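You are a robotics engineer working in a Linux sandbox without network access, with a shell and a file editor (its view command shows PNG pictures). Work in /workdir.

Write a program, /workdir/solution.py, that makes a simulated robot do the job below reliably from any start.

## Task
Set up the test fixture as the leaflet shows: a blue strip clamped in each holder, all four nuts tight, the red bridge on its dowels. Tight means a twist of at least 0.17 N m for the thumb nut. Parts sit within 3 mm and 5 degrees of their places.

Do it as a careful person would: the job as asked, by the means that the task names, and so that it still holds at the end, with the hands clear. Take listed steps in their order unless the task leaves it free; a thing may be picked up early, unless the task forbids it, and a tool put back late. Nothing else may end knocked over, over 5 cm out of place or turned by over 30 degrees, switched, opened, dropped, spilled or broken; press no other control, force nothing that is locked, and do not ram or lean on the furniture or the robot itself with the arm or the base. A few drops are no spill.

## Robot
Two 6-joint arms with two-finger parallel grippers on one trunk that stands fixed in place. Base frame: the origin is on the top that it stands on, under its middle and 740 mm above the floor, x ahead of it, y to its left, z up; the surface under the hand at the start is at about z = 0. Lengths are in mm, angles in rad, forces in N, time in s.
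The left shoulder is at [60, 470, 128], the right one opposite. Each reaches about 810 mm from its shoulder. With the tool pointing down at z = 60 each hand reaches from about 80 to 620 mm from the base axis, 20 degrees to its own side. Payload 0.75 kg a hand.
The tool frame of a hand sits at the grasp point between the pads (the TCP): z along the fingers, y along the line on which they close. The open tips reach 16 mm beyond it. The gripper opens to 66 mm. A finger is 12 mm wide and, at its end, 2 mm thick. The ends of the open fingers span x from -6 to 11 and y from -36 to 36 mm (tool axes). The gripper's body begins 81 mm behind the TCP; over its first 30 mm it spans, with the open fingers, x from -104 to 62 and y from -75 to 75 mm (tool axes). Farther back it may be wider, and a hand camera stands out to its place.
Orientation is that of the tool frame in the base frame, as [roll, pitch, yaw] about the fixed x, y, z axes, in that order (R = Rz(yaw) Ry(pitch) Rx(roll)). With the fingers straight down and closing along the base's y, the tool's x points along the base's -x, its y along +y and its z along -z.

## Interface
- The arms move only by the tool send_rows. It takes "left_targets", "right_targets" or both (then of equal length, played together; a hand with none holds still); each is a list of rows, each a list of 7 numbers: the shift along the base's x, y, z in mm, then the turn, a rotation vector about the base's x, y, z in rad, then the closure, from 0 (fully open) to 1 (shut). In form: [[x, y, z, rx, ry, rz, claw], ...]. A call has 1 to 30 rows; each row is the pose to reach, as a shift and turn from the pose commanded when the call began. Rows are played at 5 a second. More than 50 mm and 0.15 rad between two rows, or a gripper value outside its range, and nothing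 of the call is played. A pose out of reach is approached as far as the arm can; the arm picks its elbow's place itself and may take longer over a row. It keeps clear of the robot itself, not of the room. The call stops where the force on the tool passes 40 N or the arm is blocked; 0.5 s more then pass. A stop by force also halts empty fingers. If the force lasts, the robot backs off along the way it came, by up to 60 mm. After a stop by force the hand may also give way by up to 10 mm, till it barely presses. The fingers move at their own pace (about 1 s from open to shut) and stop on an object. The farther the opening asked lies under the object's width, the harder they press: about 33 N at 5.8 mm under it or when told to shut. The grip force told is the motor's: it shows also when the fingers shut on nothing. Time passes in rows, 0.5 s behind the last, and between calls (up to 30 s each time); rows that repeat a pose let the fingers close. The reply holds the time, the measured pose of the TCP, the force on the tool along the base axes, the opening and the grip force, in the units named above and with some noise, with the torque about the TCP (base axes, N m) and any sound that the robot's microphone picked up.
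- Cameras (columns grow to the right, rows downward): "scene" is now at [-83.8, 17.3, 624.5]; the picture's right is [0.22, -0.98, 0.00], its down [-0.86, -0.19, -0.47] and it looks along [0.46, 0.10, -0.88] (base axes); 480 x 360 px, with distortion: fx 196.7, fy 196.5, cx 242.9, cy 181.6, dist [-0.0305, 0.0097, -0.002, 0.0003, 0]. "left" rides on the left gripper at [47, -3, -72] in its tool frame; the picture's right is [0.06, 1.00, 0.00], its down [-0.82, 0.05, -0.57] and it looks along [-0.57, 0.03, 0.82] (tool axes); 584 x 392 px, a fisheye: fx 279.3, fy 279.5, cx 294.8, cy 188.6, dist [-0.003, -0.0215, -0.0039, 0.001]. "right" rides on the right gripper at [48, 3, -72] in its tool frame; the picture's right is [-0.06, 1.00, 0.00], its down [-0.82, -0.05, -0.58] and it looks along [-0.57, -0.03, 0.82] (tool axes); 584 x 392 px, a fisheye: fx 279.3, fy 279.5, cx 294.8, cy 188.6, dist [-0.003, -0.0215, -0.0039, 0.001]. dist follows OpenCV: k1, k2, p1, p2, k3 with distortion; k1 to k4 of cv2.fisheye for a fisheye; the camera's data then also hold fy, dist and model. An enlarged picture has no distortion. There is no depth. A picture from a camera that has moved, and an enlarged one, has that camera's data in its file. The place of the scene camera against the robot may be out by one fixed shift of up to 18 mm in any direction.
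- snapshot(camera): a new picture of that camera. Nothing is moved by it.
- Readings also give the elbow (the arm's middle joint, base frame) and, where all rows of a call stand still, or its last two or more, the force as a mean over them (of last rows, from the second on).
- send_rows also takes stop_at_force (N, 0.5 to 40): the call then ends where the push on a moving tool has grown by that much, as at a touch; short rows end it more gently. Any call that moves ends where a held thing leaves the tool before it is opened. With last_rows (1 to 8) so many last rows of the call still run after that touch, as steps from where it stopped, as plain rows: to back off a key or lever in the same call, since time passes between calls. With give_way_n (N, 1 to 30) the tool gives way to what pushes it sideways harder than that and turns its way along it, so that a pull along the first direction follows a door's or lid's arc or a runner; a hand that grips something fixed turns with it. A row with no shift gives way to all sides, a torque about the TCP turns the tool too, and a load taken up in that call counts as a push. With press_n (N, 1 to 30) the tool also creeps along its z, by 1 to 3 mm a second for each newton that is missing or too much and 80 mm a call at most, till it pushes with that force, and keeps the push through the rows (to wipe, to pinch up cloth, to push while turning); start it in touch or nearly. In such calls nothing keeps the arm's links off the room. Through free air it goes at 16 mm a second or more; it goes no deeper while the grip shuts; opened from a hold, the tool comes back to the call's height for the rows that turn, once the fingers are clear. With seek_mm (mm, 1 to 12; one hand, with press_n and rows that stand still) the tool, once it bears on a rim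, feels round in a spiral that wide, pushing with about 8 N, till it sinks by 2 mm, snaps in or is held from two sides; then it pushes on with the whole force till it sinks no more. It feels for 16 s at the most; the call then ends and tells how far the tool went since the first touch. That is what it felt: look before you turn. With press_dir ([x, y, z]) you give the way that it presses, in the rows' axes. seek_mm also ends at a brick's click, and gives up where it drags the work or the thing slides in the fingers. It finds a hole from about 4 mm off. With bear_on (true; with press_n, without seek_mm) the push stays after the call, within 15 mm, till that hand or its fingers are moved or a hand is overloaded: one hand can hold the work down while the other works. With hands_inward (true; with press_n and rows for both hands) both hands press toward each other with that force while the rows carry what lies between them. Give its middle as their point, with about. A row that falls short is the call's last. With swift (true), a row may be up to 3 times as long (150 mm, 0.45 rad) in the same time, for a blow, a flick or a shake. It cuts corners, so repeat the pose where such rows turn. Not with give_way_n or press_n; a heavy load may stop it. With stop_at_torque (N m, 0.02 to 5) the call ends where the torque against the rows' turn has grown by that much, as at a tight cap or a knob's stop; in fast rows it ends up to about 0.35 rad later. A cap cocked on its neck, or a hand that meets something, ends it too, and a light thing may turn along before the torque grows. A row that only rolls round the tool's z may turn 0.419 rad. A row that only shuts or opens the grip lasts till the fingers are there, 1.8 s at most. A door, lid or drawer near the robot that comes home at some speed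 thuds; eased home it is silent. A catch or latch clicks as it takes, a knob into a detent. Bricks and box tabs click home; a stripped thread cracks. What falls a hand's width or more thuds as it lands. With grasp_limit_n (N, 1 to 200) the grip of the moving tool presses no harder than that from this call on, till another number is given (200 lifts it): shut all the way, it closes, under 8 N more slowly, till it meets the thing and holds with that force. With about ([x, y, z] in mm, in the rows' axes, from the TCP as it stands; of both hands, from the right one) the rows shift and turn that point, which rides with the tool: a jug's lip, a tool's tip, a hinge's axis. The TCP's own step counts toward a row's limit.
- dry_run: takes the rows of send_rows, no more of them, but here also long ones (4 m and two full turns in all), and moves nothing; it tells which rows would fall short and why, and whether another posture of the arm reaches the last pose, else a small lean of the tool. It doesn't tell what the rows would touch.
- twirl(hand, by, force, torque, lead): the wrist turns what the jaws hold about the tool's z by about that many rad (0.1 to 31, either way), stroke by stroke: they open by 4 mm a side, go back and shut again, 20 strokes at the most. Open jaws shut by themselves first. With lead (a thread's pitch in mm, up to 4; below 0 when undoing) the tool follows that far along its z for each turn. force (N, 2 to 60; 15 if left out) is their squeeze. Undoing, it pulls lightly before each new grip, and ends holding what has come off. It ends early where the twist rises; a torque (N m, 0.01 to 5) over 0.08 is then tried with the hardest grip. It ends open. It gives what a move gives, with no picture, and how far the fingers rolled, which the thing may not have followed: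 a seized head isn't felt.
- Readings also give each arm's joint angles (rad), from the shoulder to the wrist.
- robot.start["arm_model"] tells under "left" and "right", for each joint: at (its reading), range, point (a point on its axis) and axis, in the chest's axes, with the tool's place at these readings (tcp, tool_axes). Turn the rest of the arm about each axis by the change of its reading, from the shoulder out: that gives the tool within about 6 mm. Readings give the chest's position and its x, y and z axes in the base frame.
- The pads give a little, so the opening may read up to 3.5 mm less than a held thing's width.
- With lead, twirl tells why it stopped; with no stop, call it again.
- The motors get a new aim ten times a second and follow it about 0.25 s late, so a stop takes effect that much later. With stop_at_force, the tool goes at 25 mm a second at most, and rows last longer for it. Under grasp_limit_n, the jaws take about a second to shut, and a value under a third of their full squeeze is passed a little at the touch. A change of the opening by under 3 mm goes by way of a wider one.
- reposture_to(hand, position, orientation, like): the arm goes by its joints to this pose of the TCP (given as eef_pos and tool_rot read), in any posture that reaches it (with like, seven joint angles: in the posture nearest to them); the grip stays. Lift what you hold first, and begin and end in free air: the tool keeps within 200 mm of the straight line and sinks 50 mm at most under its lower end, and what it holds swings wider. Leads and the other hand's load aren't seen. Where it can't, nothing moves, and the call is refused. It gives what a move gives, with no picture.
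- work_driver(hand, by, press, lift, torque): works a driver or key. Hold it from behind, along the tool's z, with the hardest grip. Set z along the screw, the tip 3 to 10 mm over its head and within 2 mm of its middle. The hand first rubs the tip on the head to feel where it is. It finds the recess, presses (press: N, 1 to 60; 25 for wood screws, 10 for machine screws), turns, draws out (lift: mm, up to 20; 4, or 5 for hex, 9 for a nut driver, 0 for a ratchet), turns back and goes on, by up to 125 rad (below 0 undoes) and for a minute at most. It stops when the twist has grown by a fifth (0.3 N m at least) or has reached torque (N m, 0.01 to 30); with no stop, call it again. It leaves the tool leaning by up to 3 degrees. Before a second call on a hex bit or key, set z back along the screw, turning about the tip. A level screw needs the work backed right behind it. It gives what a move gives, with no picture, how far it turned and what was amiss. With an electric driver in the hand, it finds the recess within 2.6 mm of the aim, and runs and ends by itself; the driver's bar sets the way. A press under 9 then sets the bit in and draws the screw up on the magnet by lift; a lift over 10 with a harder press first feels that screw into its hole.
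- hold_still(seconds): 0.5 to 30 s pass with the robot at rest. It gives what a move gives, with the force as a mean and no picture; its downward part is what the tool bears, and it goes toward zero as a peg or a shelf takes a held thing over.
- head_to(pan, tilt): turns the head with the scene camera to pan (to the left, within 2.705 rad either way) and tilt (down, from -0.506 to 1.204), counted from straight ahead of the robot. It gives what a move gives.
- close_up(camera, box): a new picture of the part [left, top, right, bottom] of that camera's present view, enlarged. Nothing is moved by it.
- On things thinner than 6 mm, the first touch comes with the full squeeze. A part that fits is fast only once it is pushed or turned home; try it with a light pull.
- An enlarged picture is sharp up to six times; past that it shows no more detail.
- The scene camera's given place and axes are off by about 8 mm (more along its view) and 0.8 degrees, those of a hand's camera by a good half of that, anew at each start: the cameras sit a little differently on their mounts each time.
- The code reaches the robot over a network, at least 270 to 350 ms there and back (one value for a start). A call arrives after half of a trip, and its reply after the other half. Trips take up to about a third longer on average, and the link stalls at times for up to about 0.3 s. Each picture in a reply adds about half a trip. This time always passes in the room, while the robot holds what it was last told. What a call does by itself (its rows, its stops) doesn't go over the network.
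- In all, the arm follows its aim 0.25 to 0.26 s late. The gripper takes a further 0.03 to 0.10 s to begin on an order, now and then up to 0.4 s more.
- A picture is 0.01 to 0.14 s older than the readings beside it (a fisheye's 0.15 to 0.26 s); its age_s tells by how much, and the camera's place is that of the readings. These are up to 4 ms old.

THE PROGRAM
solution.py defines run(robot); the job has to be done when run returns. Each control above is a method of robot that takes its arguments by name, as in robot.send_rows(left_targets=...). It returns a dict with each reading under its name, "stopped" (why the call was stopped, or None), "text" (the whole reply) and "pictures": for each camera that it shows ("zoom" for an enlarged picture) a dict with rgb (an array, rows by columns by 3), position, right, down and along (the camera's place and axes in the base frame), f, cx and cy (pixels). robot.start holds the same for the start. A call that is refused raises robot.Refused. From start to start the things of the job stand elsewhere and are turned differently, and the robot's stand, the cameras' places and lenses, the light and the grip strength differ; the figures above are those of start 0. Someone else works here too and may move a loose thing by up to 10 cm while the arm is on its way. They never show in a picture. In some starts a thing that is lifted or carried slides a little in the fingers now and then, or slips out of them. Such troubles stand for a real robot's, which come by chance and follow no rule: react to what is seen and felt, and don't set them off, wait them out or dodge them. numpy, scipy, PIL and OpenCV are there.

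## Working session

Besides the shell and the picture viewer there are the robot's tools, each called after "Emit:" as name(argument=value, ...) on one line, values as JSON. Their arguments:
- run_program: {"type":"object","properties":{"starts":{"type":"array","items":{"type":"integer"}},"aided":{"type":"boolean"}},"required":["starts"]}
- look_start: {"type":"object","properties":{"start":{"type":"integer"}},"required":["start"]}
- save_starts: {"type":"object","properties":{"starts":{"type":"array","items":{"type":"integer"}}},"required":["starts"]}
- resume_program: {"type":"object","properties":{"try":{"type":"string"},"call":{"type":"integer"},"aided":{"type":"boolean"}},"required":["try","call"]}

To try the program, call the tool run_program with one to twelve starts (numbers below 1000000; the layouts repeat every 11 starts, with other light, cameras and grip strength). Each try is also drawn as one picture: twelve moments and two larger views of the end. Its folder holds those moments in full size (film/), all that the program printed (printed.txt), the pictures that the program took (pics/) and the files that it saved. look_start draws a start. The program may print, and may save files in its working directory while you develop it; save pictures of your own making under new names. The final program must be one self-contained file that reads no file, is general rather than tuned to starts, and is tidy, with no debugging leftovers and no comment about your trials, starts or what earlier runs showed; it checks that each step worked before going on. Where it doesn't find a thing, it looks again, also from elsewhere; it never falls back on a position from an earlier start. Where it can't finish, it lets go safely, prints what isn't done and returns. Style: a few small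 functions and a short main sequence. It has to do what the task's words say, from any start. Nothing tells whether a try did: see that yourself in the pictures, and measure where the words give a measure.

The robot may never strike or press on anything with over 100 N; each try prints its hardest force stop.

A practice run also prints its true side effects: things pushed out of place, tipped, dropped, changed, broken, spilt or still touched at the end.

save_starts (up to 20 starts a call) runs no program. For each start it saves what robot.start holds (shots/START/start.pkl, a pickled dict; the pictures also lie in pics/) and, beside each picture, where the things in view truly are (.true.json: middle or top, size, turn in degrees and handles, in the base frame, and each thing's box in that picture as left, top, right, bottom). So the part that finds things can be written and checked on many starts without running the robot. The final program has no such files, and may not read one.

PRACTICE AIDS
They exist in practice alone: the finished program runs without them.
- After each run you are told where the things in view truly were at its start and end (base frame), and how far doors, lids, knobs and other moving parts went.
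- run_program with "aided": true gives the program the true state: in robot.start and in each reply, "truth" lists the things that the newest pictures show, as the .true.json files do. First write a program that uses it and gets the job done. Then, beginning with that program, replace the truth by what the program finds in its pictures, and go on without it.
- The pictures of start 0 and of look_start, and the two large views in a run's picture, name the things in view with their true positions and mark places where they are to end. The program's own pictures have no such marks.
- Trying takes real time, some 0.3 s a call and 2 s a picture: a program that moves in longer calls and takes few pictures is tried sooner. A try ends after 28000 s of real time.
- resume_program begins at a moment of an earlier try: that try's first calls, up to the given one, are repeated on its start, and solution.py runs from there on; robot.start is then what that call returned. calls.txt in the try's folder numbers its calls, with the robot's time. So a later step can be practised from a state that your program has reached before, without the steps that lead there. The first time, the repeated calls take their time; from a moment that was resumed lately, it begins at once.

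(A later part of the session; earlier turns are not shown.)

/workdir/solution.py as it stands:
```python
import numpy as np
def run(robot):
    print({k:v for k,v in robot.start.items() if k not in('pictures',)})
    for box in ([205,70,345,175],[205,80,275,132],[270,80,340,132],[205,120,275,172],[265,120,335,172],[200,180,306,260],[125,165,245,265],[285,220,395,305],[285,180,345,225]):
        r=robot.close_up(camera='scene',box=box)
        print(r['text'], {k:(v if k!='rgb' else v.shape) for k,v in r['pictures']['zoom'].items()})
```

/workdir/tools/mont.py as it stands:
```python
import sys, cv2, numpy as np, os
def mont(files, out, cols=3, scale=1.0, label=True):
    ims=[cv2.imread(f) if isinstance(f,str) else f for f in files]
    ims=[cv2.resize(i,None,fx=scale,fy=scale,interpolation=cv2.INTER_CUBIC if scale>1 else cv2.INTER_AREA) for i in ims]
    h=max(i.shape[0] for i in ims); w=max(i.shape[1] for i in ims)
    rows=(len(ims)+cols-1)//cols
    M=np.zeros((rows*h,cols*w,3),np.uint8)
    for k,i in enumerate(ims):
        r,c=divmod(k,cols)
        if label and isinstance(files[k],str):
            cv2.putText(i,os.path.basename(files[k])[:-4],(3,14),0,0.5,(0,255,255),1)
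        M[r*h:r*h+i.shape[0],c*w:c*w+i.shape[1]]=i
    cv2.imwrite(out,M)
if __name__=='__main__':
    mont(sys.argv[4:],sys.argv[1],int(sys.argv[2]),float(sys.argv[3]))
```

View /workdir/tmp/a.png

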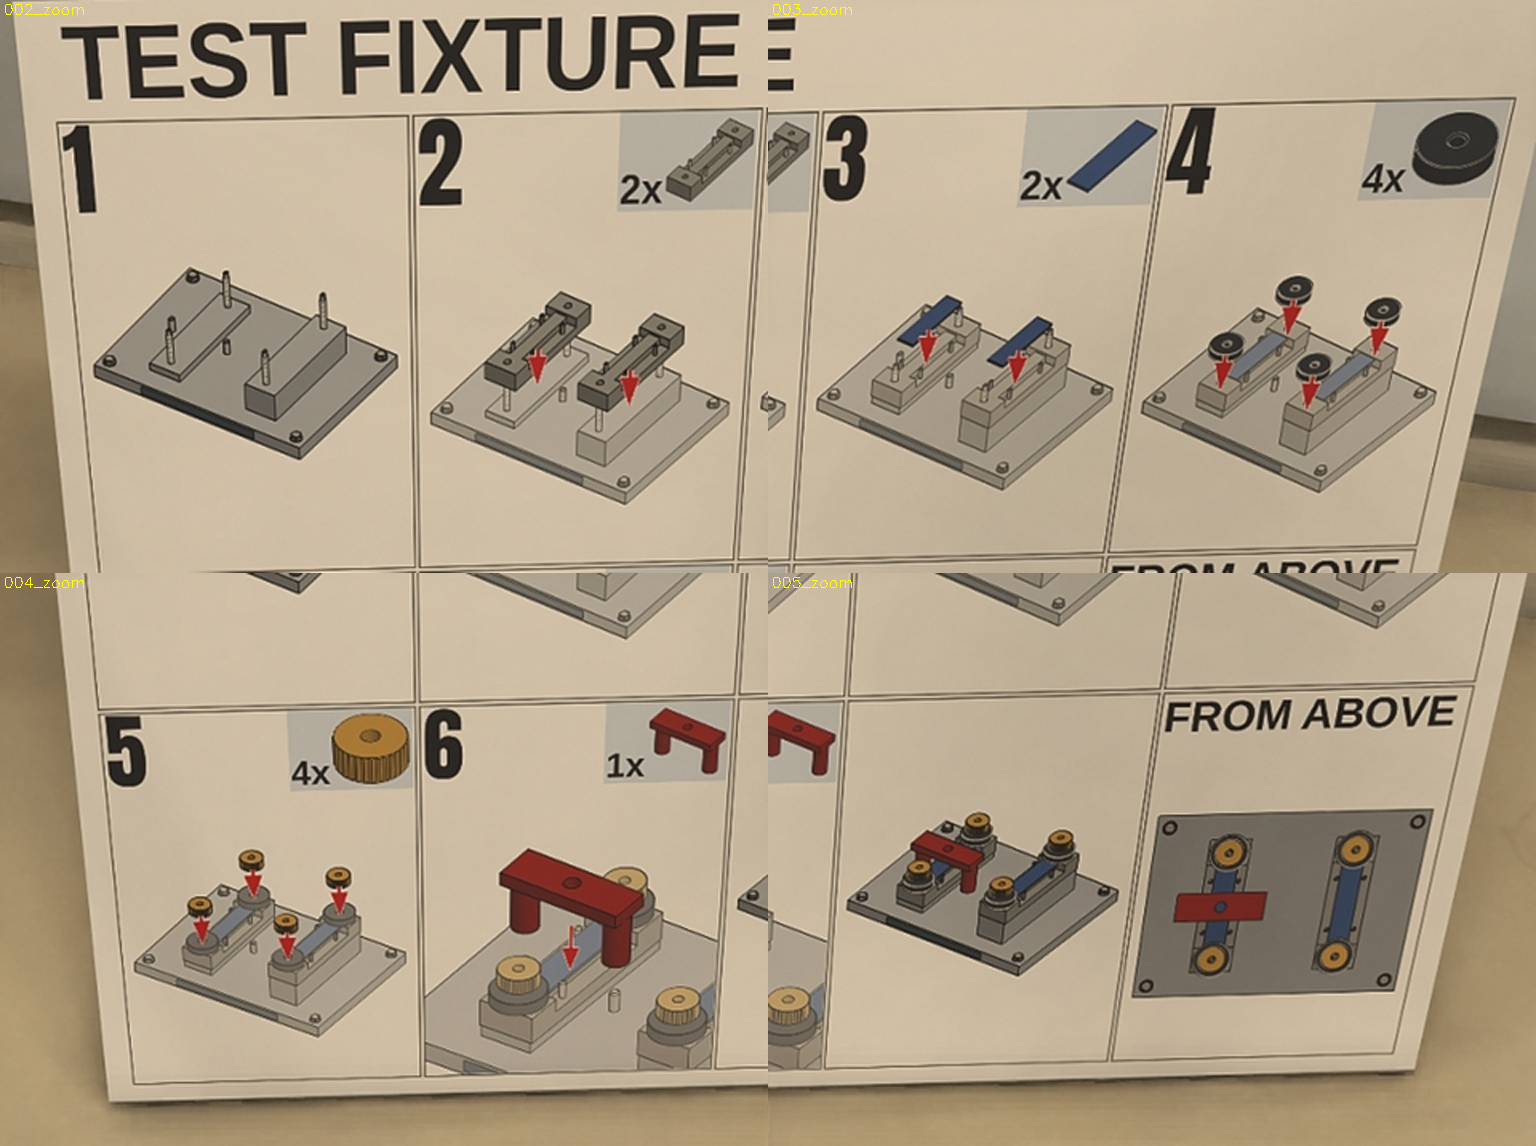

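View /workdir/tmp/b.png

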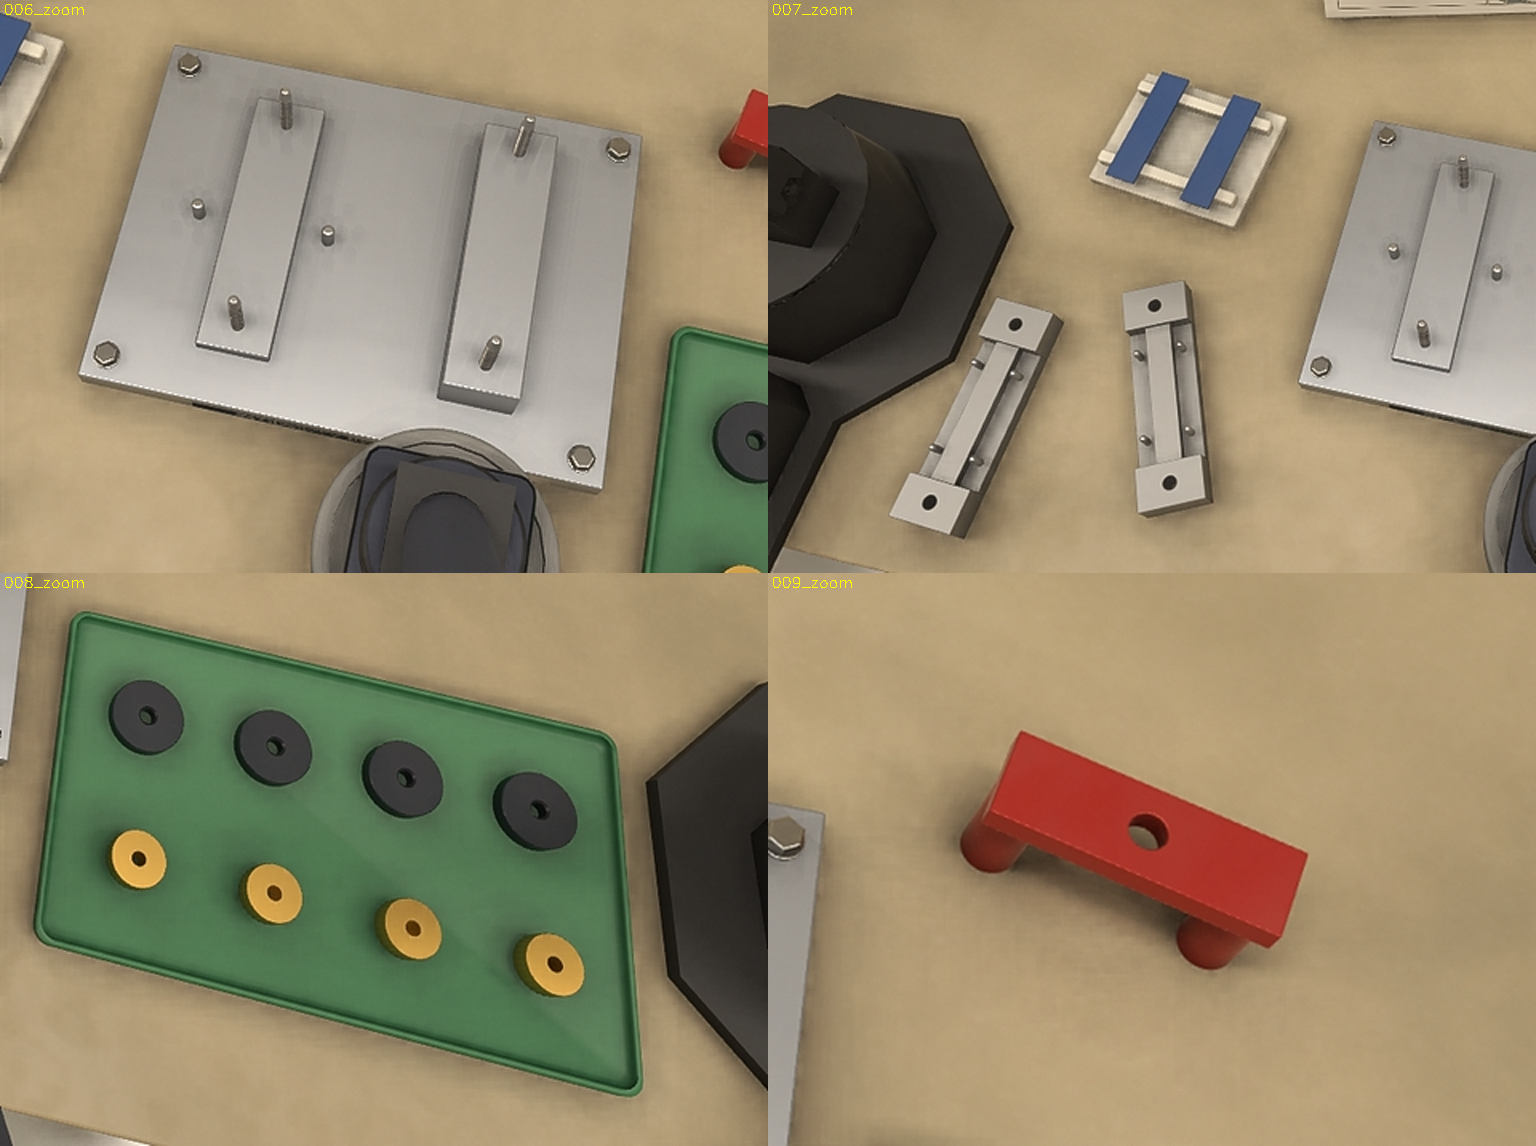

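View /workdir/tmp/c.png

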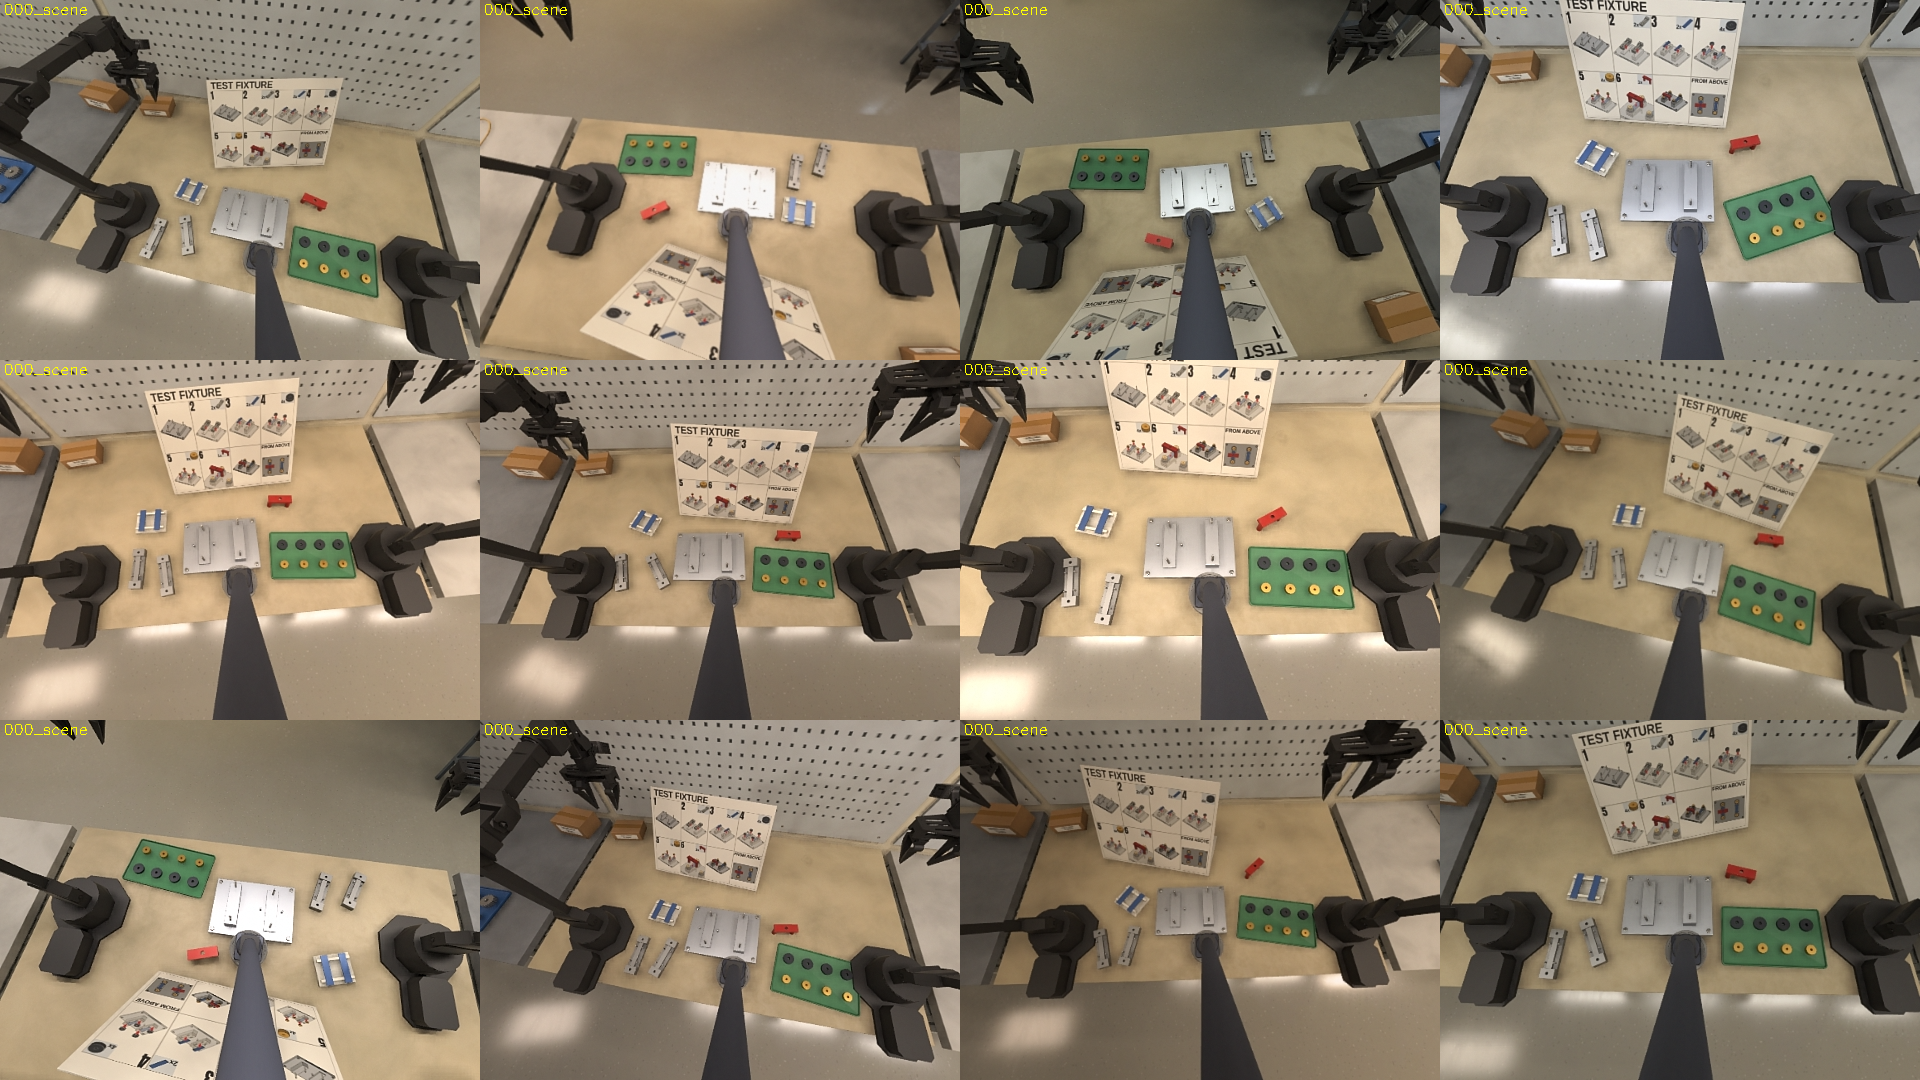

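View /workdir/runs/002_start0/film.png

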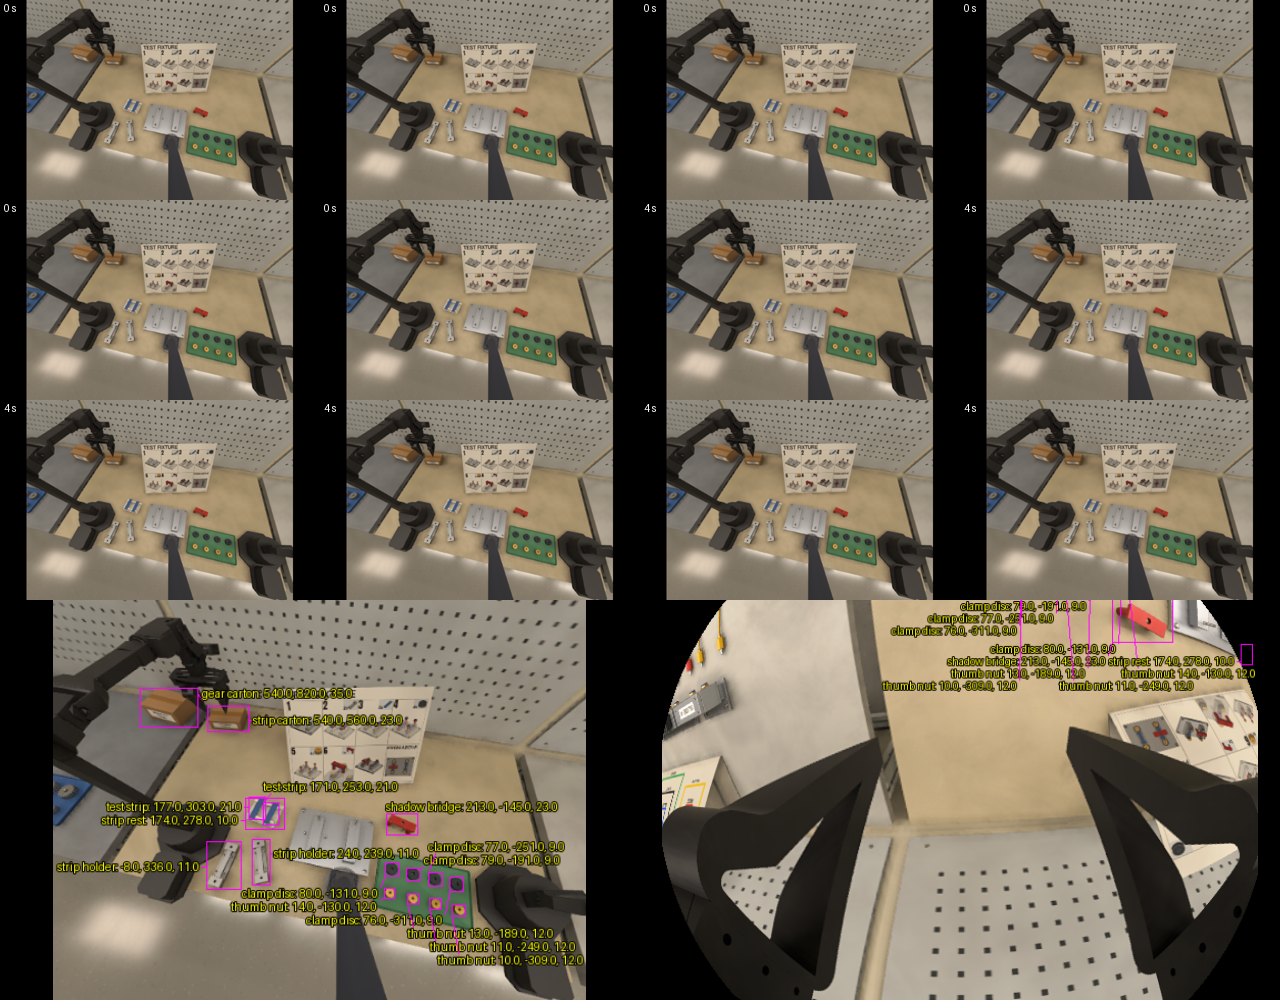

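```bash
cd /workdir; cat > tools/lay.py <<'EOF'
import json,pickle,numpy as np
for s in range(20):
    st=pickle.load(open(f'shots/{s}/start.pkl','rb'))
    t=json.load(open(f'shots/{s}/pics/000_scene.true.json'))['things']
    c=st['pictures']['scene']
    print('==',s,'cam',c['position'],'f',c['f'],c['cx'],c['cy'],c['rgb'].shape,st['head pan, tilt'],'L',st['left_eef_pos'],'R',st['right_eef_pos'],st['left_tool_rot'],st['right_tool_rot'], 'hf',st['pictures']['left']['f'],st['pictures']['left']['rgb'].shape,st['chest position'])
    if s<13:
      for n in ['strip holder','test strip','shadow bridge','clamp disc','thumb nut']:
        print('   ',n,[(int(x['centre'][0]),int(x['centre'][1]),int(x['yaw'])) for x in t if x['name']==n], set(tuple(x['size']) for x in t if x['name']==n))
EOF
python3 tools/lay.py
```

```text
== 0 cam [-83.8  17.3 624.5] f 196.7 242.9 181.6 (360, 480, 3) [0.222, 1.077] L [395.4, 470.3, 203.7] R [279.3, -427.9, 376.5] [-3.14, -0.013, -3.142] [-3.138, -0.01, -3.141] hf 279.3 (392, 584, 3) [-0.0, 0.1, 127.8]
    strip holder [(24, 239, -65), (-8, 336, -93)] {(36.0, 124.0, 22.0)}
    test strip [(177, 303, -97), (171, 253, -97)] {(19.0, 76.0, 2.0)}
    shadow bridge [(213, -145, -105)] {(78.0, 26.0, 45.0)}
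    clamp disc [(80, -131, -92), (79, -191, -92), (77, -251, -92), (76, -311, -92)] {(34.0, 34.0, 9.0)}
    thumb nut [(14, -130, -92), (13, -189, -92), (11, -249, -92), (10, -309, -92)] {(25.0, 25.0, 15.0)}
== 1 cam [-94.1   6.6 615.6] f 198.5 242.9 181.6 (360, 480, 3) [0.099, 1.201] L [324.1, 437.6, 340.0] R [395.5, -470.1, 203.5] [3.138, -0.011, -3.14] [-3.14, -0.014, -3.138] hf 279.3 (392, 584, 3) [-0.0, 0.1, 127.8]
    strip holder [(200, -183, 82), (255, -273, 74)] {(36.0, 124.0, 22.0)}
    test strip [(63, -218, 84), (68, -168, 84)] {(19.0, 76.0, 2.0)}
    shadow bridge [(17, 239, 123)] {(78.0, 26.0, 45.0)}
    clamp disc [(192, 196, 94), (188, 255, 94), (184, 315, 94), (180, 375, 94)] {(34.0, 34.0, 9.0)}
    thumb nut [(258, 200, 94), (254, 260, 94), (250, 320, 94), (246, 379, 94)] {(25.0, 25.0, 15.0)}
== 2 cam [-94.1  -7.  615.6] f 201.1 242.9 181.6 (360, 480, 3) [-0.106, 1.201] L [269.9, 381.6, 304.8] R [395.2, -470.5, 203.1] [3.134, -0.01, 3.141] [-3.14, -0.014, -3.14] hf 279.3 (392, 584, 3) [-0.2, -0.2, 128.0]
    strip holder [(178, -186, 89), (261, -269, 86)] {(36.0, 124.0, 22.0)}
    test strip [(30, -234, 113), (10, -188, 113)] {(19.0, 76.0, 2.0)}
    shadow bridge [(-36, 119, 71)] {(78.0, 26.0, 45.0)}
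    clamp disc [(186, 206, 84), (192, 265, 84), (198, 325, 84), (205, 385, 84)] {(34.0, 34.0, 9.0)}
    thumb nut [(251, 199, 84), (258, 258, 84), (264, 318, 84), (270, 378, 84)] {(25.0, 25.0, 15.0)}
== 3 cam [-93.8   0.7 615.6] f 248.1 242.9 181.6 (360, 480, 3) [0.01, 1.201] L [396.6, 469.1, 273.3] R [390.1, -411.1, 278.7] [3.14, -0.011, 3.14] [-3.136, -0.014, 3.141] hf 279.3 (392, 584, 3) [-0.1, 0.0, 127.9]
    strip holder [(10, 230, -69), (18, 319, -74)] {(36.0, 124.0, 22.0)}
    test strip [(232, 276, -115), (211, 230, -115)] {(19.0, 76.0, 2.0)}
    shadow bridge [(256, -154, -77)] {(78.0, 26.0, 45.0)}
    clamp disc [(67, -143, -72), (86, -200, -72), (104, -257, -72), (123, -314, -72)] {(34.0, 34.0, 9.0)}
    thumb nut [(5, -163, -72), (23, -220, -72), (42, -277, -72), (60, -334, -72)] {(25.0, 25.0, 15.0)}
== 4 cam [-94.   -5.9 615.6] f 203.9 242.9 181.6 (360, 480, 3) [-0.087, 1.201] L [300.5, 470.5, 325.0] R [285.9, -365.3, 350.0] [-3.14, -0.012, 3.142] [-3.14, -0.011, -3.14] hf 279.3 (392, 584, 3) [0.0, 0.2, 127.9]
    strip holder [(46, 222, -80), (73, 308, -92)] {(36.0, 124.0, 22.0)}
    test strip [(233, 303, -91), (232, 253, -91)] {(19.0, 76.0, 2.0)}
    shadow bridge [(262, -155, -95)] {(78.0, 26.0, 45.0)}
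    clamp disc [(113, -145, -95), (108, -205, -95), (103, -265, -95), (99, -324, -95)] {(34.0, 34.0, 9.0)}
    thumb nut [(47, -140, -95), (42, -199, -95), (38, -259, -95), (33, -319, -95)] {(25.0, 25.0, 15.0)}
== 5 cam [-8.990e+01  2.000e-01  6.182e+02] f 192.3 242.9 181.6 (360, 480, 3) [0.003, 1.161] L [395.2, 469.3, 203.3] R [257.3, -329.4, 370.1] [3.14, -0.014, -3.141] [-3.136, -0.01, -3.14] hf 279.3 (392, 584, 3) [0.1, 0.0, 128.2]
    strip holder [(76, 223, -59), (71, 344, -77)] {(36.0, 124.0, 22.0)}
    test strip [(270, 318, -112), (251, 272, -112)] {(19.0, 76.0, 2.0)}
    shadow bridge [(194, -219, -92)] {(78.0, 26.0, 45.0)}
    clamp disc [(115, -139, -96), (109, -199, -96), (103, -258, -96), (97, -318, -96)] {(34.0, 34.0, 9.0)}
    thumb nut [(50, -132, -96), (44, -192, -96), (38, -252, -96), (32, -312, -96)] {(25.0, 25.0, 15.0)}
== 6 cam [-93.7  -0.8 615.6] f 238.5 242.9 181.6 (360, 480, 3) [-0.014, 1.201] L [395.7, 469.3, 203.7] R [258.0, -329.7, 367.2] [3.14, -0.012, 3.142] [-3.135, -0.008, -3.141] hf 279.3 (392, 584, 3) [-0.0, 0.0, 128.1]
    strip holder [(-6, 250, -98), (36, 353, -82)] {(36.0, 124.0, 22.0)}
    test strip [(213, 339, -102), (202, 290, -102)] {(19.0, 76.0, 2.0)}
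    shadow bridge [(197, -170, -61)] {(78.0, 26.0, 45.0)}
    clamp disc [(81, -144, -93), (77, -204, -93), (74, -264, -93), (71, -323, -93)] {(34.0, 34.0, 9.0)}
    thumb nut [(15, -140, -93), (11, -200, -93), (8, -260, -93), (5, -320, -93)] {(25.0, 25.0, 15.0)}
== 7 cam [-90.7  14.8 618.8] f 209.1 242.9 181.6 (360, 480, 3) [0.211, 1.154] L [300.4, 469.8, 325.0] R [255.6, -382.4, 345.8] [3.14, -0.012, -3.141] [-3.136, -0.008, 3.136] hf 279.3 (392, 584, 3) [-0.2, -0.0, 128.0]
    strip holder [(68, 234, -65), (75, 331, -74)] {(36.0, 124.0, 22.0)}
    test strip [(247, 287, -85), (252, 237, -85)] {(19.0, 76.0, 2.0)}
    shadow bridge [(248, -201, -86)] {(78.0, 26.0, 45.0)}
    clamp disc [(104, -129, -97), (97, -188, -97), (89, -248, -97), (82, -307, -97)] {(34.0, 34.0, 9.0)}
    thumb nut [(38, -121, -97), (31, -180, -97), (24, -240, -97), (17, -300, -97)] {(25.0, 25.0, 15.0)}
== 8 cam [-94.5   9.2 615.6] f 222.8 242.9 181.6 (360, 480, 3) [0.14, 1.201] L [373.2, 417.6, 306.7] R [395.3, -470.6, 203.6] [3.138, -0.014, -3.141] [-3.14, -0.014, -3.14] hf 279.3 (392, 584, 3) [-0.0, -0.1, 128.2]
    strip holder [(205, -198, 75), (223, -300, 68)] {(36.0, 124.0, 22.0)}
    test strip [(-13, -260, 104), (-25, -212, 104)] {(19.0, 76.0, 2.0)}
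    shadow bridge [(-27, 116, 106)] {(78.0, 26.0, 45.0)}
    clamp disc [(184, 193, 83), (191, 253, 83), (199, 312, 83), (206, 372, 83)] {(34.0, 34.0, 9.0)}
    thumb nut [(249, 185, 83), (257, 244, 83), (264, 304, 83), (272, 364, 83)] {(25.0, 25.0, 15.0)}
== 9 cam [-82.7  13.1 624.7] f 195.4 242.9 181.6 (360, 480, 3) [0.168, 1.075] L [396.8, 470.2, 265.4] R [311.8, -414.2, 270.6] [3.14, -0.012, 3.138] [-3.138, -0.012, 3.141] hf 279.3 (392, 584, 3) [-0.0, -0.1, 128.0]
    strip holder [(15, 227, -105), (9, 316, -93)] {(36.0, 124.0, 22.0)}
    test strip [(174, 298, -97), (168, 248, -97)] {(19.0, 76.0, 2.0)}
    shadow bridge [(167, -151, -81)] {(78.0, 26.0, 45.0)}
    clamp disc [(78, -170, -97), (71, -230, -97), (64, -289, -97), (57, -349, -97)] {(34.0, 34.0, 9.0)}
    thumb nut [(13, -162, -97), (6, -222, -97), (-2, -282, -97), (-9, -341, -97)] {(25.0, 25.0, 15.0)}
== 10 cam [-93.8  -2.3 615.7] f 188.1 242.9 181.6 (360, 480, 3) [-0.035, 1.201] L [300.6, 470.3, 321.7] R [284.3, -306.6, 326.3] [-3.14, -0.01, 3.141] [-3.135, -0.012, -3.14] hf 279.3 (392, 584, 3) [0.0, 0.0, 127.9]
    strip holder [(15, 249, -102), (8, 337, -75)] {(36.0, 124.0, 22.0)}
    test strip [(187, 279, -126), (158, 239, -126)] {(19.0, 76.0, 2.0)}
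    shadow bridge [(276, -182, -47)] {(78.0, 26.0, 45.0)}
    clamp disc [(129, -156, -100), (119, -215, -100), (109, -274, -100), (99, -334, -100)] {(34.0, 34.0, 9.0)}
    thumb nut [(64, -145, -100), (54, -204, -100), (44, -263, -100), (34, -322, -100)] {(25.0, 25.0, 15.0)}
== 11 cam [-93.8   0.9 615.6] f 241.8 242.9 181.6 (360, 480, 3) [0.014, 1.201] L [300.6, 470.3, 324.9] R [275.2, -315.7, 348.9] [-3.14, -0.012, -3.141] [-3.133, -0.009, -3.14] hf 279.3 (392, 584, 3) [-0.1, 0.0, 127.9]
    strip holder [(24, 239, -65), (-8, 336, -93)] {(36.0, 124.0, 22.0)}
    test strip [(177, 303, -97), (171, 253, -97)] {(19.0, 76.0, 2.0)}
    shadow bridge [(213, -145, -105)] {(78.0, 26.0, 45.0)}
    clamp disc [(80, -131, -92), (79, -191, -92), (77, -251, -92), (76, -311, -92)] {(34.0, 34.0, 9.0)}
    thumb nut [(14, -130, -92), (13, -189, -92), (11, -249, -92), (10, -309, -92)] {(25.0, 25.0, 15.0)}
== 12 cam [-94.1   6.1 615.6] f 247.0 242.9 181.6 (360, 480, 3) [0.091, 1.201] L [321.9, 359.3, 305.4] R [395.7, -470.2, 203.4] [3.136, -0.01, -3.142] [-3.14, -0.014, -3.138] hf 279.3 (392, 584, 3) [-0.1, -0.1, 127.9]
    strip holder [(200, -183, 82), (255, -273, 74)] {(36.0, 124.0, 22.0)}
    test strip [(63, -218, 84), (68, -168, 84)] {(19.0, 76.0, 2.0)}
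    shadow bridge [(17, 239, 123)] {(78.0, 26.0, 45.0)}
    clamp disc [(192, 196, 94), (188, 255, 94), (184, 315, 94), (180, 375, 94)] {(34.0, 34.0, 9.0)}
    thumb nut [(258, 200, 94), (254, 260, 94), (250, 320, 94), (246, 379, 94)] {(25.0, 25.0, 15.0)}
== 13 cam [-86.3  12.7 621.8] f 208.1 242.9 181.6 (360, 480, 3) [0.171, 1.114] L [286.4, 305.3, 313.9] R [395.3, -470.6, 203.2] [3.133, -0.01, 3.14] [-3.14, -0.014, -3.14] hf 279.3 (392, 584, 3) [0.2, 0.0, 128.0]
== 14 cam [-93.8  -0.  615.7] f 193.9 242.9 181.6 (360, 480, 3) [0.0, 1.201] L [396.2, 469.4, 285.3] R [295.0, -417.2, 291.2] [3.14, -0.014, 3.141] [-3.136, -0.012, 3.142] hf 279.3 (392, 584, 3) [-0.0, 0.1, 128.1]
== 15 cam [-92.2   7.6 617. ] f 199.8 242.9 181.6 (360, 480, 3) [0.113, 1.18] L [299.9, 470.5, 311.3] R [282.6, -400.5, 316.0] [-3.14, -0.012, -3.141] [-3.14, -0.01, -3.14] hf 279.3 (392, 584, 3) [0.0, -0.1, 128.0]
== 16 cam [-93.8  -0.7 615.6] f 234.6 242.9 181.6 (360, 480, 3) [-0.012, 1.201] L [396.5, 469.3, 270.3] R [306.6, -469.1, 277.1] [3.14, -0.014, -3.14] [3.14, -0.012, 3.142] hf 279.3 (392, 584, 3) [0.0, -0.2, 128.0]
== 17 cam [-94.2  -8.  615.7] f 195.3 242.9 181.6 (360, 480, 3) [-0.12, 1.201] L [300.2, 469.4, 311.2] R [273.0, -317.2, 315.8] [3.14, -0.011, 3.14] [-3.135, -0.009, -3.14] hf 279.3 (392, 584, 3) [0.1, 0.4, 128.1]
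== 18 cam [-94.6  10.5 615.7] f 257.7 242.9 181.6 (360, 480, 3) [0.161, 1.201] L [300.7, 469.8, 321.7] R [346.2, -493.3, 325.5] [3.14, -0.01, 3.141] [-3.14, -0.014, 3.14] hf 279.3 (392, 584, 3) [0.1, -0.2, 128.1]
== 19 cam [-90.5  -0.8 617.9] f 202.1 242.9 181.6 (360, 480, 3) [-0.01, 1.168] L [248.1, 373.9, 366.5] R [395.5, -470.3, 203.4] [3.136, -0.009, 3.14] [-3.14, -0.014, -3.14] hf 279.3 (392, 584, 3) [-0.1, 0.1, 128.1]
```

```bash
cd /workdir; cat > tools/lib0.py <<'EOF'
import numpy as np, time, pickle, os
from scipy.spatial.transform import Rotation as Rot
np.set_printoptions(precision=2,suppress=True,linewidth=200)
def down(yaw):
    return Rot.from_euler('z',yaw).as_matrix()@np.diag([-1.,1,-1])
class Arm:
    def __init__(s,robot,side):
        s.robot,s.side,s.r,s.claw=robot,side,robot.start,0.
    def g(s,k): return np.array(s.r[s.side+'_'+k])
    @property
    def p(s): return s.g('eef_pos')
    @property
    def R(s): return Rot.from_euler('xyz',s.g('tool_rot')).as_matrix()
    def rows(s,rows,**k):
        s.r=s.robot.send_rows(**{s.side+'_targets':[[float(x) for x in r] for r in rows]},**k); return s.r
    def mk(s,p,R,step=35):
        d=np.array(p)-s.p; w=Rot.from_matrix(R@s.R.T).as_rotvec()
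        n=int(min(30,max(1,np.ceil(max(np.linalg.norm(d)/step,np.linalg.norm(w)/.13)))))
        return [[*(d*k/n),*(w*k/n),s.claw] for k in range(1,n+1)]
    def go(s,p,R,step=35,**k):
        s.rows(s.mk(p,R,step),**k)
        print('go',np.array(p),'err',s.p-p,np.degrees(Rot.from_matrix(s.R@R.T).as_rotvec()),'F',s.g('contact_force'),'q',s.g('joint angles'),s.r['stopped'],s.r['time'])
EOF
cat tools/lib0.py - > solution.py <<'EOF'
def run(robot):
    print(os.getcwd(), os.listdir('.'))
    a=Arm(robot,'left')
    t=time.time()
    a.go([250,280,200],down(-0.8)); print(a.r['text'],a.r['pictures'].keys(),a.r.keys(),time.time()-t)
    a.go([200,150,200],down(-1.57)); robot.snapshot(camera='left'); print(time.time()-t)
    a.go([135,80,140],down(-1.57)); robot.snapshot(camera='left')
    for i in range(4): a.go([135,80,90],down(-1.57))
    r=robot.snapshot(camera='left'); print(r['text'],r.keys())
    robot.snapshot(camera='scene')
    r=robot.close_up(camera='left',box=[150,0,440,200]); print(r['text'],r.keys(),r['pictures']['zoom']['rgb'].shape)
    a.go([135,80,90],down(-.8)); robot.snapshot(camera='left')
    a.go([135,80,90],down(0)); robot.snapshot(camera='left')
    robot.snapshot(camera='scene')
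    for i in range(6):
        a.rows([[1,0,0,0,0,0,0]]); print(a.p,a.g('joint angles'))
    for i in range(6):
        a.rows([[-1,0,0,0,0,0,0]]); print(a.p)
    for i in range(6):
        a.rows([[0,1,0,0,0,0,0]]); print(a.p)
    for i in range(6):
        a.rows([[0,-1,0,0,0,0,0]]); print(a.p)
    for i in range(6):
        a.rows([[0,0,1,0,0,0,0]]); print(a.p)
    for i in range(6):
        a.rows([[0,0,-1,0,0,0,0]]); print(a.p)
    a.claw=1; a.rows([[0,0,0,0,0,0,1]]); print(a.r['text']);robot.snapshot(camera='left')
    r=robot.dry_run(left_targets=[[-100,0,-40,0,0,0,0],[-100,-80,-40,0,0,0,0]]); print(r)
    print(time.time()-t)
EOF
```

```text
(no output)
```

Emit:
run_program(starts=[0])

```text
start 0: the program ran to its end; ended at 58 s after 56 calls; force stops 0; side effects: none; picture: runs/003_start0/film.png
truly, at the start (base frame, mm): strip holder middle [24.0, 239.0, 11.0], turned -65.0 degrees; test strip middle [177.0, 303.0, 21.0], turned -97.0 degrees; clamp disc middle [80.0, -131.0, 9.0], turned -92.0 degrees; clamp disc middle [79.0, -191.0, 9.0], turned -92.0 degrees; strip holder middle [-8.0, 336.0, 11.0], turned -93.0 degrees; test strip middle [171.0, 253.0, 21.0], turned -97.0 degrees; clamp disc middle [77.0, -251.0, 9.0], turned -92.0 degrees; clamp disc middle [76.0, -311.0, 9.0], turned -92.0 degrees; shadow bridge middle [213.0, -145.0, 23.0], turned -105.0 degrees; thumb nut middle [14.0, -130.0, 12.0], turned -92.0 degrees; thumb nut middle [13.0, -189.0, 12.0], turned -92.0 degrees; thumb nut middle [11.0, -249.0, 12.0], turned -92.0 degrees; thumb nut middle [10.0, -309.0, 12.0], turned -92.0 degrees; strip carton middle [540.0, 560.0, 23.0], turned -83.0 degrees; strip rest middle [174.0, 278.0, 10.0], turned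 -97.0 degrees; gear carton middle [540.0, 820.0, 35.0], turned -97.0 degrees
truly, at the end (base frame, mm): strip holder middle [24.0, 239.0, 11.0], turned -65.0 degrees; test strip middle [177.0, 303.0, 21.0], turned -97.0 degrees; clamp disc middle [80.0, -131.0, 9.0], turned -92.0 degrees; clamp disc middle [79.0, -191.0, 9.0], turned -92.0 degrees; strip holder middle [-8.0, 336.0, 11.0], turned -93.0 degrees; test strip middle [171.0, 253.0, 21.0], turned -97.0 degrees; clamp disc middle [77.0, -251.0, 9.0], turned -92.0 degrees; clamp disc middle [76.0, -311.0, 9.0], turned -92.0 degrees; shadow bridge middle [213.0, -145.0, 23.0], turned -105.0 degrees; thumb nut middle [14.0, -130.0, 12.0], turned -92.0 degrees; thumb nut middle [13.0, -189.0, 12.0], turned -92.0 degrees; thumb nut middle [11.0, -249.0, 12.0], turned -92.0 degrees; thumb nut middle [10.0, -309.0, 12.0], turned -92.0 degrees; strip rest middle [174.0, 278.0, 10.0], turned -97.0 degrees; leaflet middle [431.0, 41.0, 133.0], turned -76.0 degrees; clamp tray middle [46.0, -220.0, 5.0], turned -92.0 degrees
 err [-0.2  1.7 -0.6] [ 0.71 -0.32 -0.15] F [-2.1  6.5 -0.5] q [ 1.38  0.22  0.    1.76 -0.01  1.18  0.58] None 14.8
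go [135  80  90] err [ 0.1 -0.4  0.5] [ 0.38 -0.4  -0.03] F [0.5 5.7 0.3] q [ 1.38  0.22  0.    1.76 -0.01  1.17  1.39] None 17.4
[135.2  79.3  90.7] [ 1.38  0.22  0.    1.76 -0.01  1.17  1.39]
[135.2  79.4  90.7] [ 1.38  0.22  0.    1.76 -0.01  1.18  1.39]
[136.5  79.6  90.9] [ 1.38  0.22  0.    1.76 -0.01  1.18  1.39]
[138.   79.7  91.1] [ 1.38  0.22  0.    1.75 -0.01  1.18  1.38]
[138.1  79.6  91.2] [ 1.38  0.22  0.    1.75 -0.01  1.18  1.38]
[139.4  79.7  91.2] [ 1.37  0.22  0.    1.75 -0.01  1.18  1.38]
[139.5  79.6  91.2]
[139.5  79.5  91.2]
[139.6  79.4  91.2]
[138.2  79.2  91.2]
[137.4  78.8  91. ]
[136.6  78.7  91.3]
[136.3  78.6  91.3]
[136.2  79.   90.9]
[135.9  80.4  89.5]
[135.7  81.3  88.8]
[135.6  82.4  87.7]
[134.9  83.9  86.3]
[134.8  84.4  86. ]
[134.8  84.3  86.2]
[134.9  83.6  86.8]
[135.2  82.1  88. ]
[135.3  81.7  88.4]
[135.8  79.9  90.3]
[135.8  79.7  90.4]
[135.6  80.   91.5]
[135.6  79.9  91.6]
[135.5  80.3  91.8]
[135.5  80.6  92. ]
[135.4  81.   92.2]
[135.4  80.9  92.4]
[135.3  80.6  92.3]
[135.4  80.1  92.4]
[135.9  79.7  92.6]
[135.7  78.9  92.2]
[135.8  78.5  92.1]
time: 57.0
left_eef_pos: [135.8, 78.0, 91.9]
left_tool_rot: [3.14, 0.009, -3.138]
left_contact_force: [-0.9, 1.2, 1.4]
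left_mean force: [0.45, -0.96, 1.78]
left_wrist_torque: [-0.16, -0.03, 0.01]
left_finger_gap: 0.2
left_gripper_force: 25.5
left_joint angles: [1.384, 0.218, 0.0, 1.751, -0.009, 1.173, 1.391]
left_elbow: [79.7, 347.7, 409.4]
right_eef_pos: [279.0, -428.0, 376.9]
right_tool_rot: [-3.138, -0.012, -3.141]
right_contact_force: [0.1, -0.2, -0.6]
right_mean force: [0.0, 0.14, -0.06]
right_wrist_torque: [-0.03, -0.03, 0.01]
right_finger_gap: 66.1
right_gripper_force: 0.1
right_joint angles: [0.19, -0.318, 0.0, 1.384, -0.002, 2.089, 0.19]
right_elbow: [23.6, -479.7, 432.1]
left joints allow a turn about the tool's z of: [4.363, -1.571]
chest position: [-0.0, 0.1, 127.8]
chest axes: [[1.0, 0.0, 0.0], [0.0, 1.0, 0.0], [0.0, 0.0, 1.0]]
head pan, tilt: [0.222, 1.077]
{'stopped': None, 'text': "left hand would fall short: row 2 (row 2: the arm would meet the robot's body; short by 57.0 mm and 0.0 rad; no clear posture reaches the last pose from here)", 'left hand would fall short': "row 2 (row 2: the arm would meet the robot's body; short by 57.0 mm and 0.0 rad; no clear posture reaches the last pose from here)", 'pictures': {}}
79.1777982711792
```

```bash
cd /workdir; head -c 5000 runs/003_start0/printed.txt; ls runs/003_start0/pics | head -40;ls runs/003_start0/pics | wc -l
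```

```text
/workdir/runs/003_start0 ['.link', 'solution.py', 'printed.txt', 'pics']
go [250 280 200] err [ 0.6  0.3 -0.4] [ 0.02 -0.02  0.14] F [ 2.9 -3.8  0.5] q [ 0.78 -0.29  0.    1.97  0.    1.46 -0.02] None 2.3
time: 2.3
left_eef_pos: [250.6, 280.3, 199.6]
left_tool_rot: [3.141, 0.0, 2.344]
left_contact_force: [2.9, -3.8, 0.5]
left_wrist_torque: [0.09, 0.04, 0.0]
left_finger_gap: 65.7
left_gripper_force: 0.1
left_joint angles: [0.784, -0.291, 0.0, 1.972, 0.0, 1.461, -0.016]
left_elbow: [39.8, 493.2, 433.2]
right_eef_pos: [279.2, -428.0, 376.6]
right_tool_rot: [-3.138, -0.01, -3.141]
right_contact_force: [-1.8, 0.2, -3.3]
right_wrist_torque: [0.03, -0.27, 0.0]
right_finger_gap: 66.1
right_gripper_force: 0.0
right_joint angles: [0.19, -0.319, 0.0, 1.386, -0.002, 2.086, 0.19]
right_elbow: [20.8, -478.4, 434.4]
left joints allow a turn about the tool's z of: [2.967, -2.967]
chest position: [-0.0, 0.1, 127.8]
chest axes: [[1.0, 0.0, 0.0], [0.0, 1.0, 0.0], [0.0, 0.0, 1.0]]
head pan, tilt: [0.222, 1.077] dict_keys([]) dict_keys(['stopped', 'text', 'time', 'left_eef_pos', 'left_tool_rot', 'left_contact_force', 'left_wrist_torque', 'left_finger_gap', 'left_gripper_force', 'left_joint angles', 'left_elbow', 'right_eef_pos', 'right_tool_rot', 'right_contact_force', 'right_wrist_torque', 'right_finger_gap', 'right_gripper_force', 'right_joint angles', 'right_elbow', "left joints allow a turn about the tool's z of", 'chest position', 'chest axes', 'head pan, tilt', 'pictures']) 2.351454973220825
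go [200 150 200] err [-0.6  2.9  0.4] [-0.29  0.32  0.14] F [-3.4  8.  -5. ] q [ 1.15 -0.04  0.    1.71  0.01  1.47 -0.42] None 4.3
6.961880445480347
go [135  80 140] err [-0.5  2.7 -1. ] [ 0.52  0.09 -0.26] F [-2.   9.1 -1.8] q [ 1.38  0.16  0.    1.67  0.    1.32 -0.2 ] None 6.4
go [135  80  90] err [ 0.8 -3.5  5.5] [-0.52 -0.09 -0.15] F [ 1.2 -0.3  4. ] q [ 1.38  0.21  0.    1.75  0.    1.17 -0.19] None 8.1
go [135  80  90] err [ 0.3 -0.9 -1. ] [-0.23 -0.09  0.14] F [ 0.2 -1.   4.4] q [ 1.38  0.21  0.    1.77  0.    1.16 -0.19] None 9.1
go [135  80  90] err [ 0.2 -0.1 -2. ] [-0.11 -0.02  0.14] F [ 1.4 -2.5  2.6] q [ 1.38  0.22  0.    1.77  0.    1.16 -0.19] None 10.1
go [135  80  90] err [ 0.1  0.6 -2. ] [ 0.11  0.03 -0.15] F [-0.1  0.9 -0.1] q [ 1.38  0.22  0.    1.77  0.    1.16 -0.19] None 11.1
taken dict_keys(['stopped', 'text', 'taken', 'pictures'])
1.46 times; it has an f, cx and cy of its own dict_keys(['stopped', 'text', '1.46 times; it has an f, cx and cy of its own', 'pictures']) (584, 584, 3)
go [135  80  90] err [-0.2  1.7 -0.6] [ 0.71 -0.32 -0.15] F [-2.1  6.5 -0.5] q [ 1.38  0.22  0.    1.76 -0.01  1.18  0.58] None 14.8
go [135  80  90] err [ 0.1 -0.4  0.5] [ 0.38 -0.4  -0.03] F [0.5 5.7 0.3] q [ 1.38  0.22  0.    1.76 -0.01  1.17  1.39] None 17.4
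[135.2  79.3  90.7] [ 1.38  0.22  0.    1.76 -0.01  1.17  1.39]
[135.2  79.4  90.7] [ 1.38  0.22  0.    1.76 -0.01  1.18  1.39]
[136.5  79.6  90.9] [ 1.38  0.22  0.    1.76 -0.01  1.18  1.39]
[138.   79.7  91.1] [ 1.38  0.22  0.    1.75 -0.01  1.18  1.38]
[138.1  79.6  91.2] [ 1.38  0.22  0.    1.75 -0.01  1.18  1.38]
[139.4  79.7  91.2] [ 1.37  0.22  0.    1.75 -0.01  1.18  1.38]
[139.5  79.6  91.2]
[139.5  79.5  91.2]
[139.6  79.4  91.2]
[138.2  79.2  91.2]
[137.4  78.8  91. ]
[136.6  78.7  91.3]
[136.3  78.6  91.3]
[136.2  79.   90.9]
[135.9  80.4  89.5]
[135.7  81.3  88.8]
[135.6  82.4  87.7]
[134.9  83.9  86.3]
[134.8  84.4  86. ]
[134.8  84.3  86.2]
[134.9  83.6  86.8]
[135.2  82.1  88. ]
[135.3  81.7  88.4]
[135.8  79.9  90.3]
[135.8  79.7  90.4]
[135.6  80.   91.5]
[135.6  79.9  91.6]
[135.5  80.3  91.8]
[135.5  80.6  92. ]
[135.4  81.   92.2]
[135.4  80.9  92.4]
[135.3  80.6  92.3]
[135.4  80.1  92.4]
[135.9  79.7  92.6]
[135.7  78.9  92.2]
[135.8  78.5  92.1]
time: 57.0
left_eef_pos: [135.8, 78.0, 91.9]
left_tool_rot: [3.14, 0.009, -3.138]
left_contact_force: [-0.9, 1.2, 1.4]
left_mean force: [0.45, -0.96, 1.78]
left_wrist_torque: [-0.16, -0.03, 0.01]
left_finger_gap: 0.2
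left_gripper_force: 25.5
left_joint angles: [1.384, 0.218, 0.0, 1.751, -0.009, 1.173, 1.391]
left_elbow: [79.7, 347.7, 409.4]
right_eef_pos: [279.0, -428.0, 376.9]
right_tool_rot: [-3.138, -0.012, -3.141]
right_contact_force: [0.1, -0.2, -0.6]
right_mean force: [0.0, 0.14, -0.06]
right_wrist_torque: [-0.03, -0.03, 0.01]
right_finger_gap: 66.1
right_gripper_force: 0.1
right_joint angles: [0.19, -0.318, 0.0, 1.384, -0.002, 2.089, 0.19]
right_elbow: [23.6, -479.7, 432.1]
left joints allow a turn about the tool's z of: [4.363, -1.571]
chest position: [-0.0, 0.1, 127.8]
chest axes: [[1.0, 0.0, 0.0], [0.0, 1.0, 0.0], [0.0, 0.0, 1.0]]
head pan, tilt: [0.222, 1.077]
{'stopped': None, 'text': "left hand would fall short: row 2 (row 2: the arm would meet the robot's body; short by 57.0 mm and 0.0 rad; no clear posture reaches the last pose from here)", 'left hand would fall short': "row 2 (row 2: the arm would meet the robot's body; short by 57.0 mm and 0.0 rad; no clear posture reaches the last pose from h000_left.json
000_left.png
000_right.json
000_right.png
000_scene.json
000_scene.png
003_left.json
003_left.png
006_left.json
006_left.png
011_left.json
011_left.png
013_scene.json
013_scene.png
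014_zoom.json
014_zoom.png
016_left.json
016_left.png
019_left.json
019_left.png
020_scene.json
020_scene.png
065_left.json
065_left.png
24
```

```bash
cd /workdir; python3 tools/mont.py tmp/a.png 3 1.1 runs/003_start0/pics/0{03,06,11,13,14,16,19,20,65}*.png
```

```text
(no output)
```

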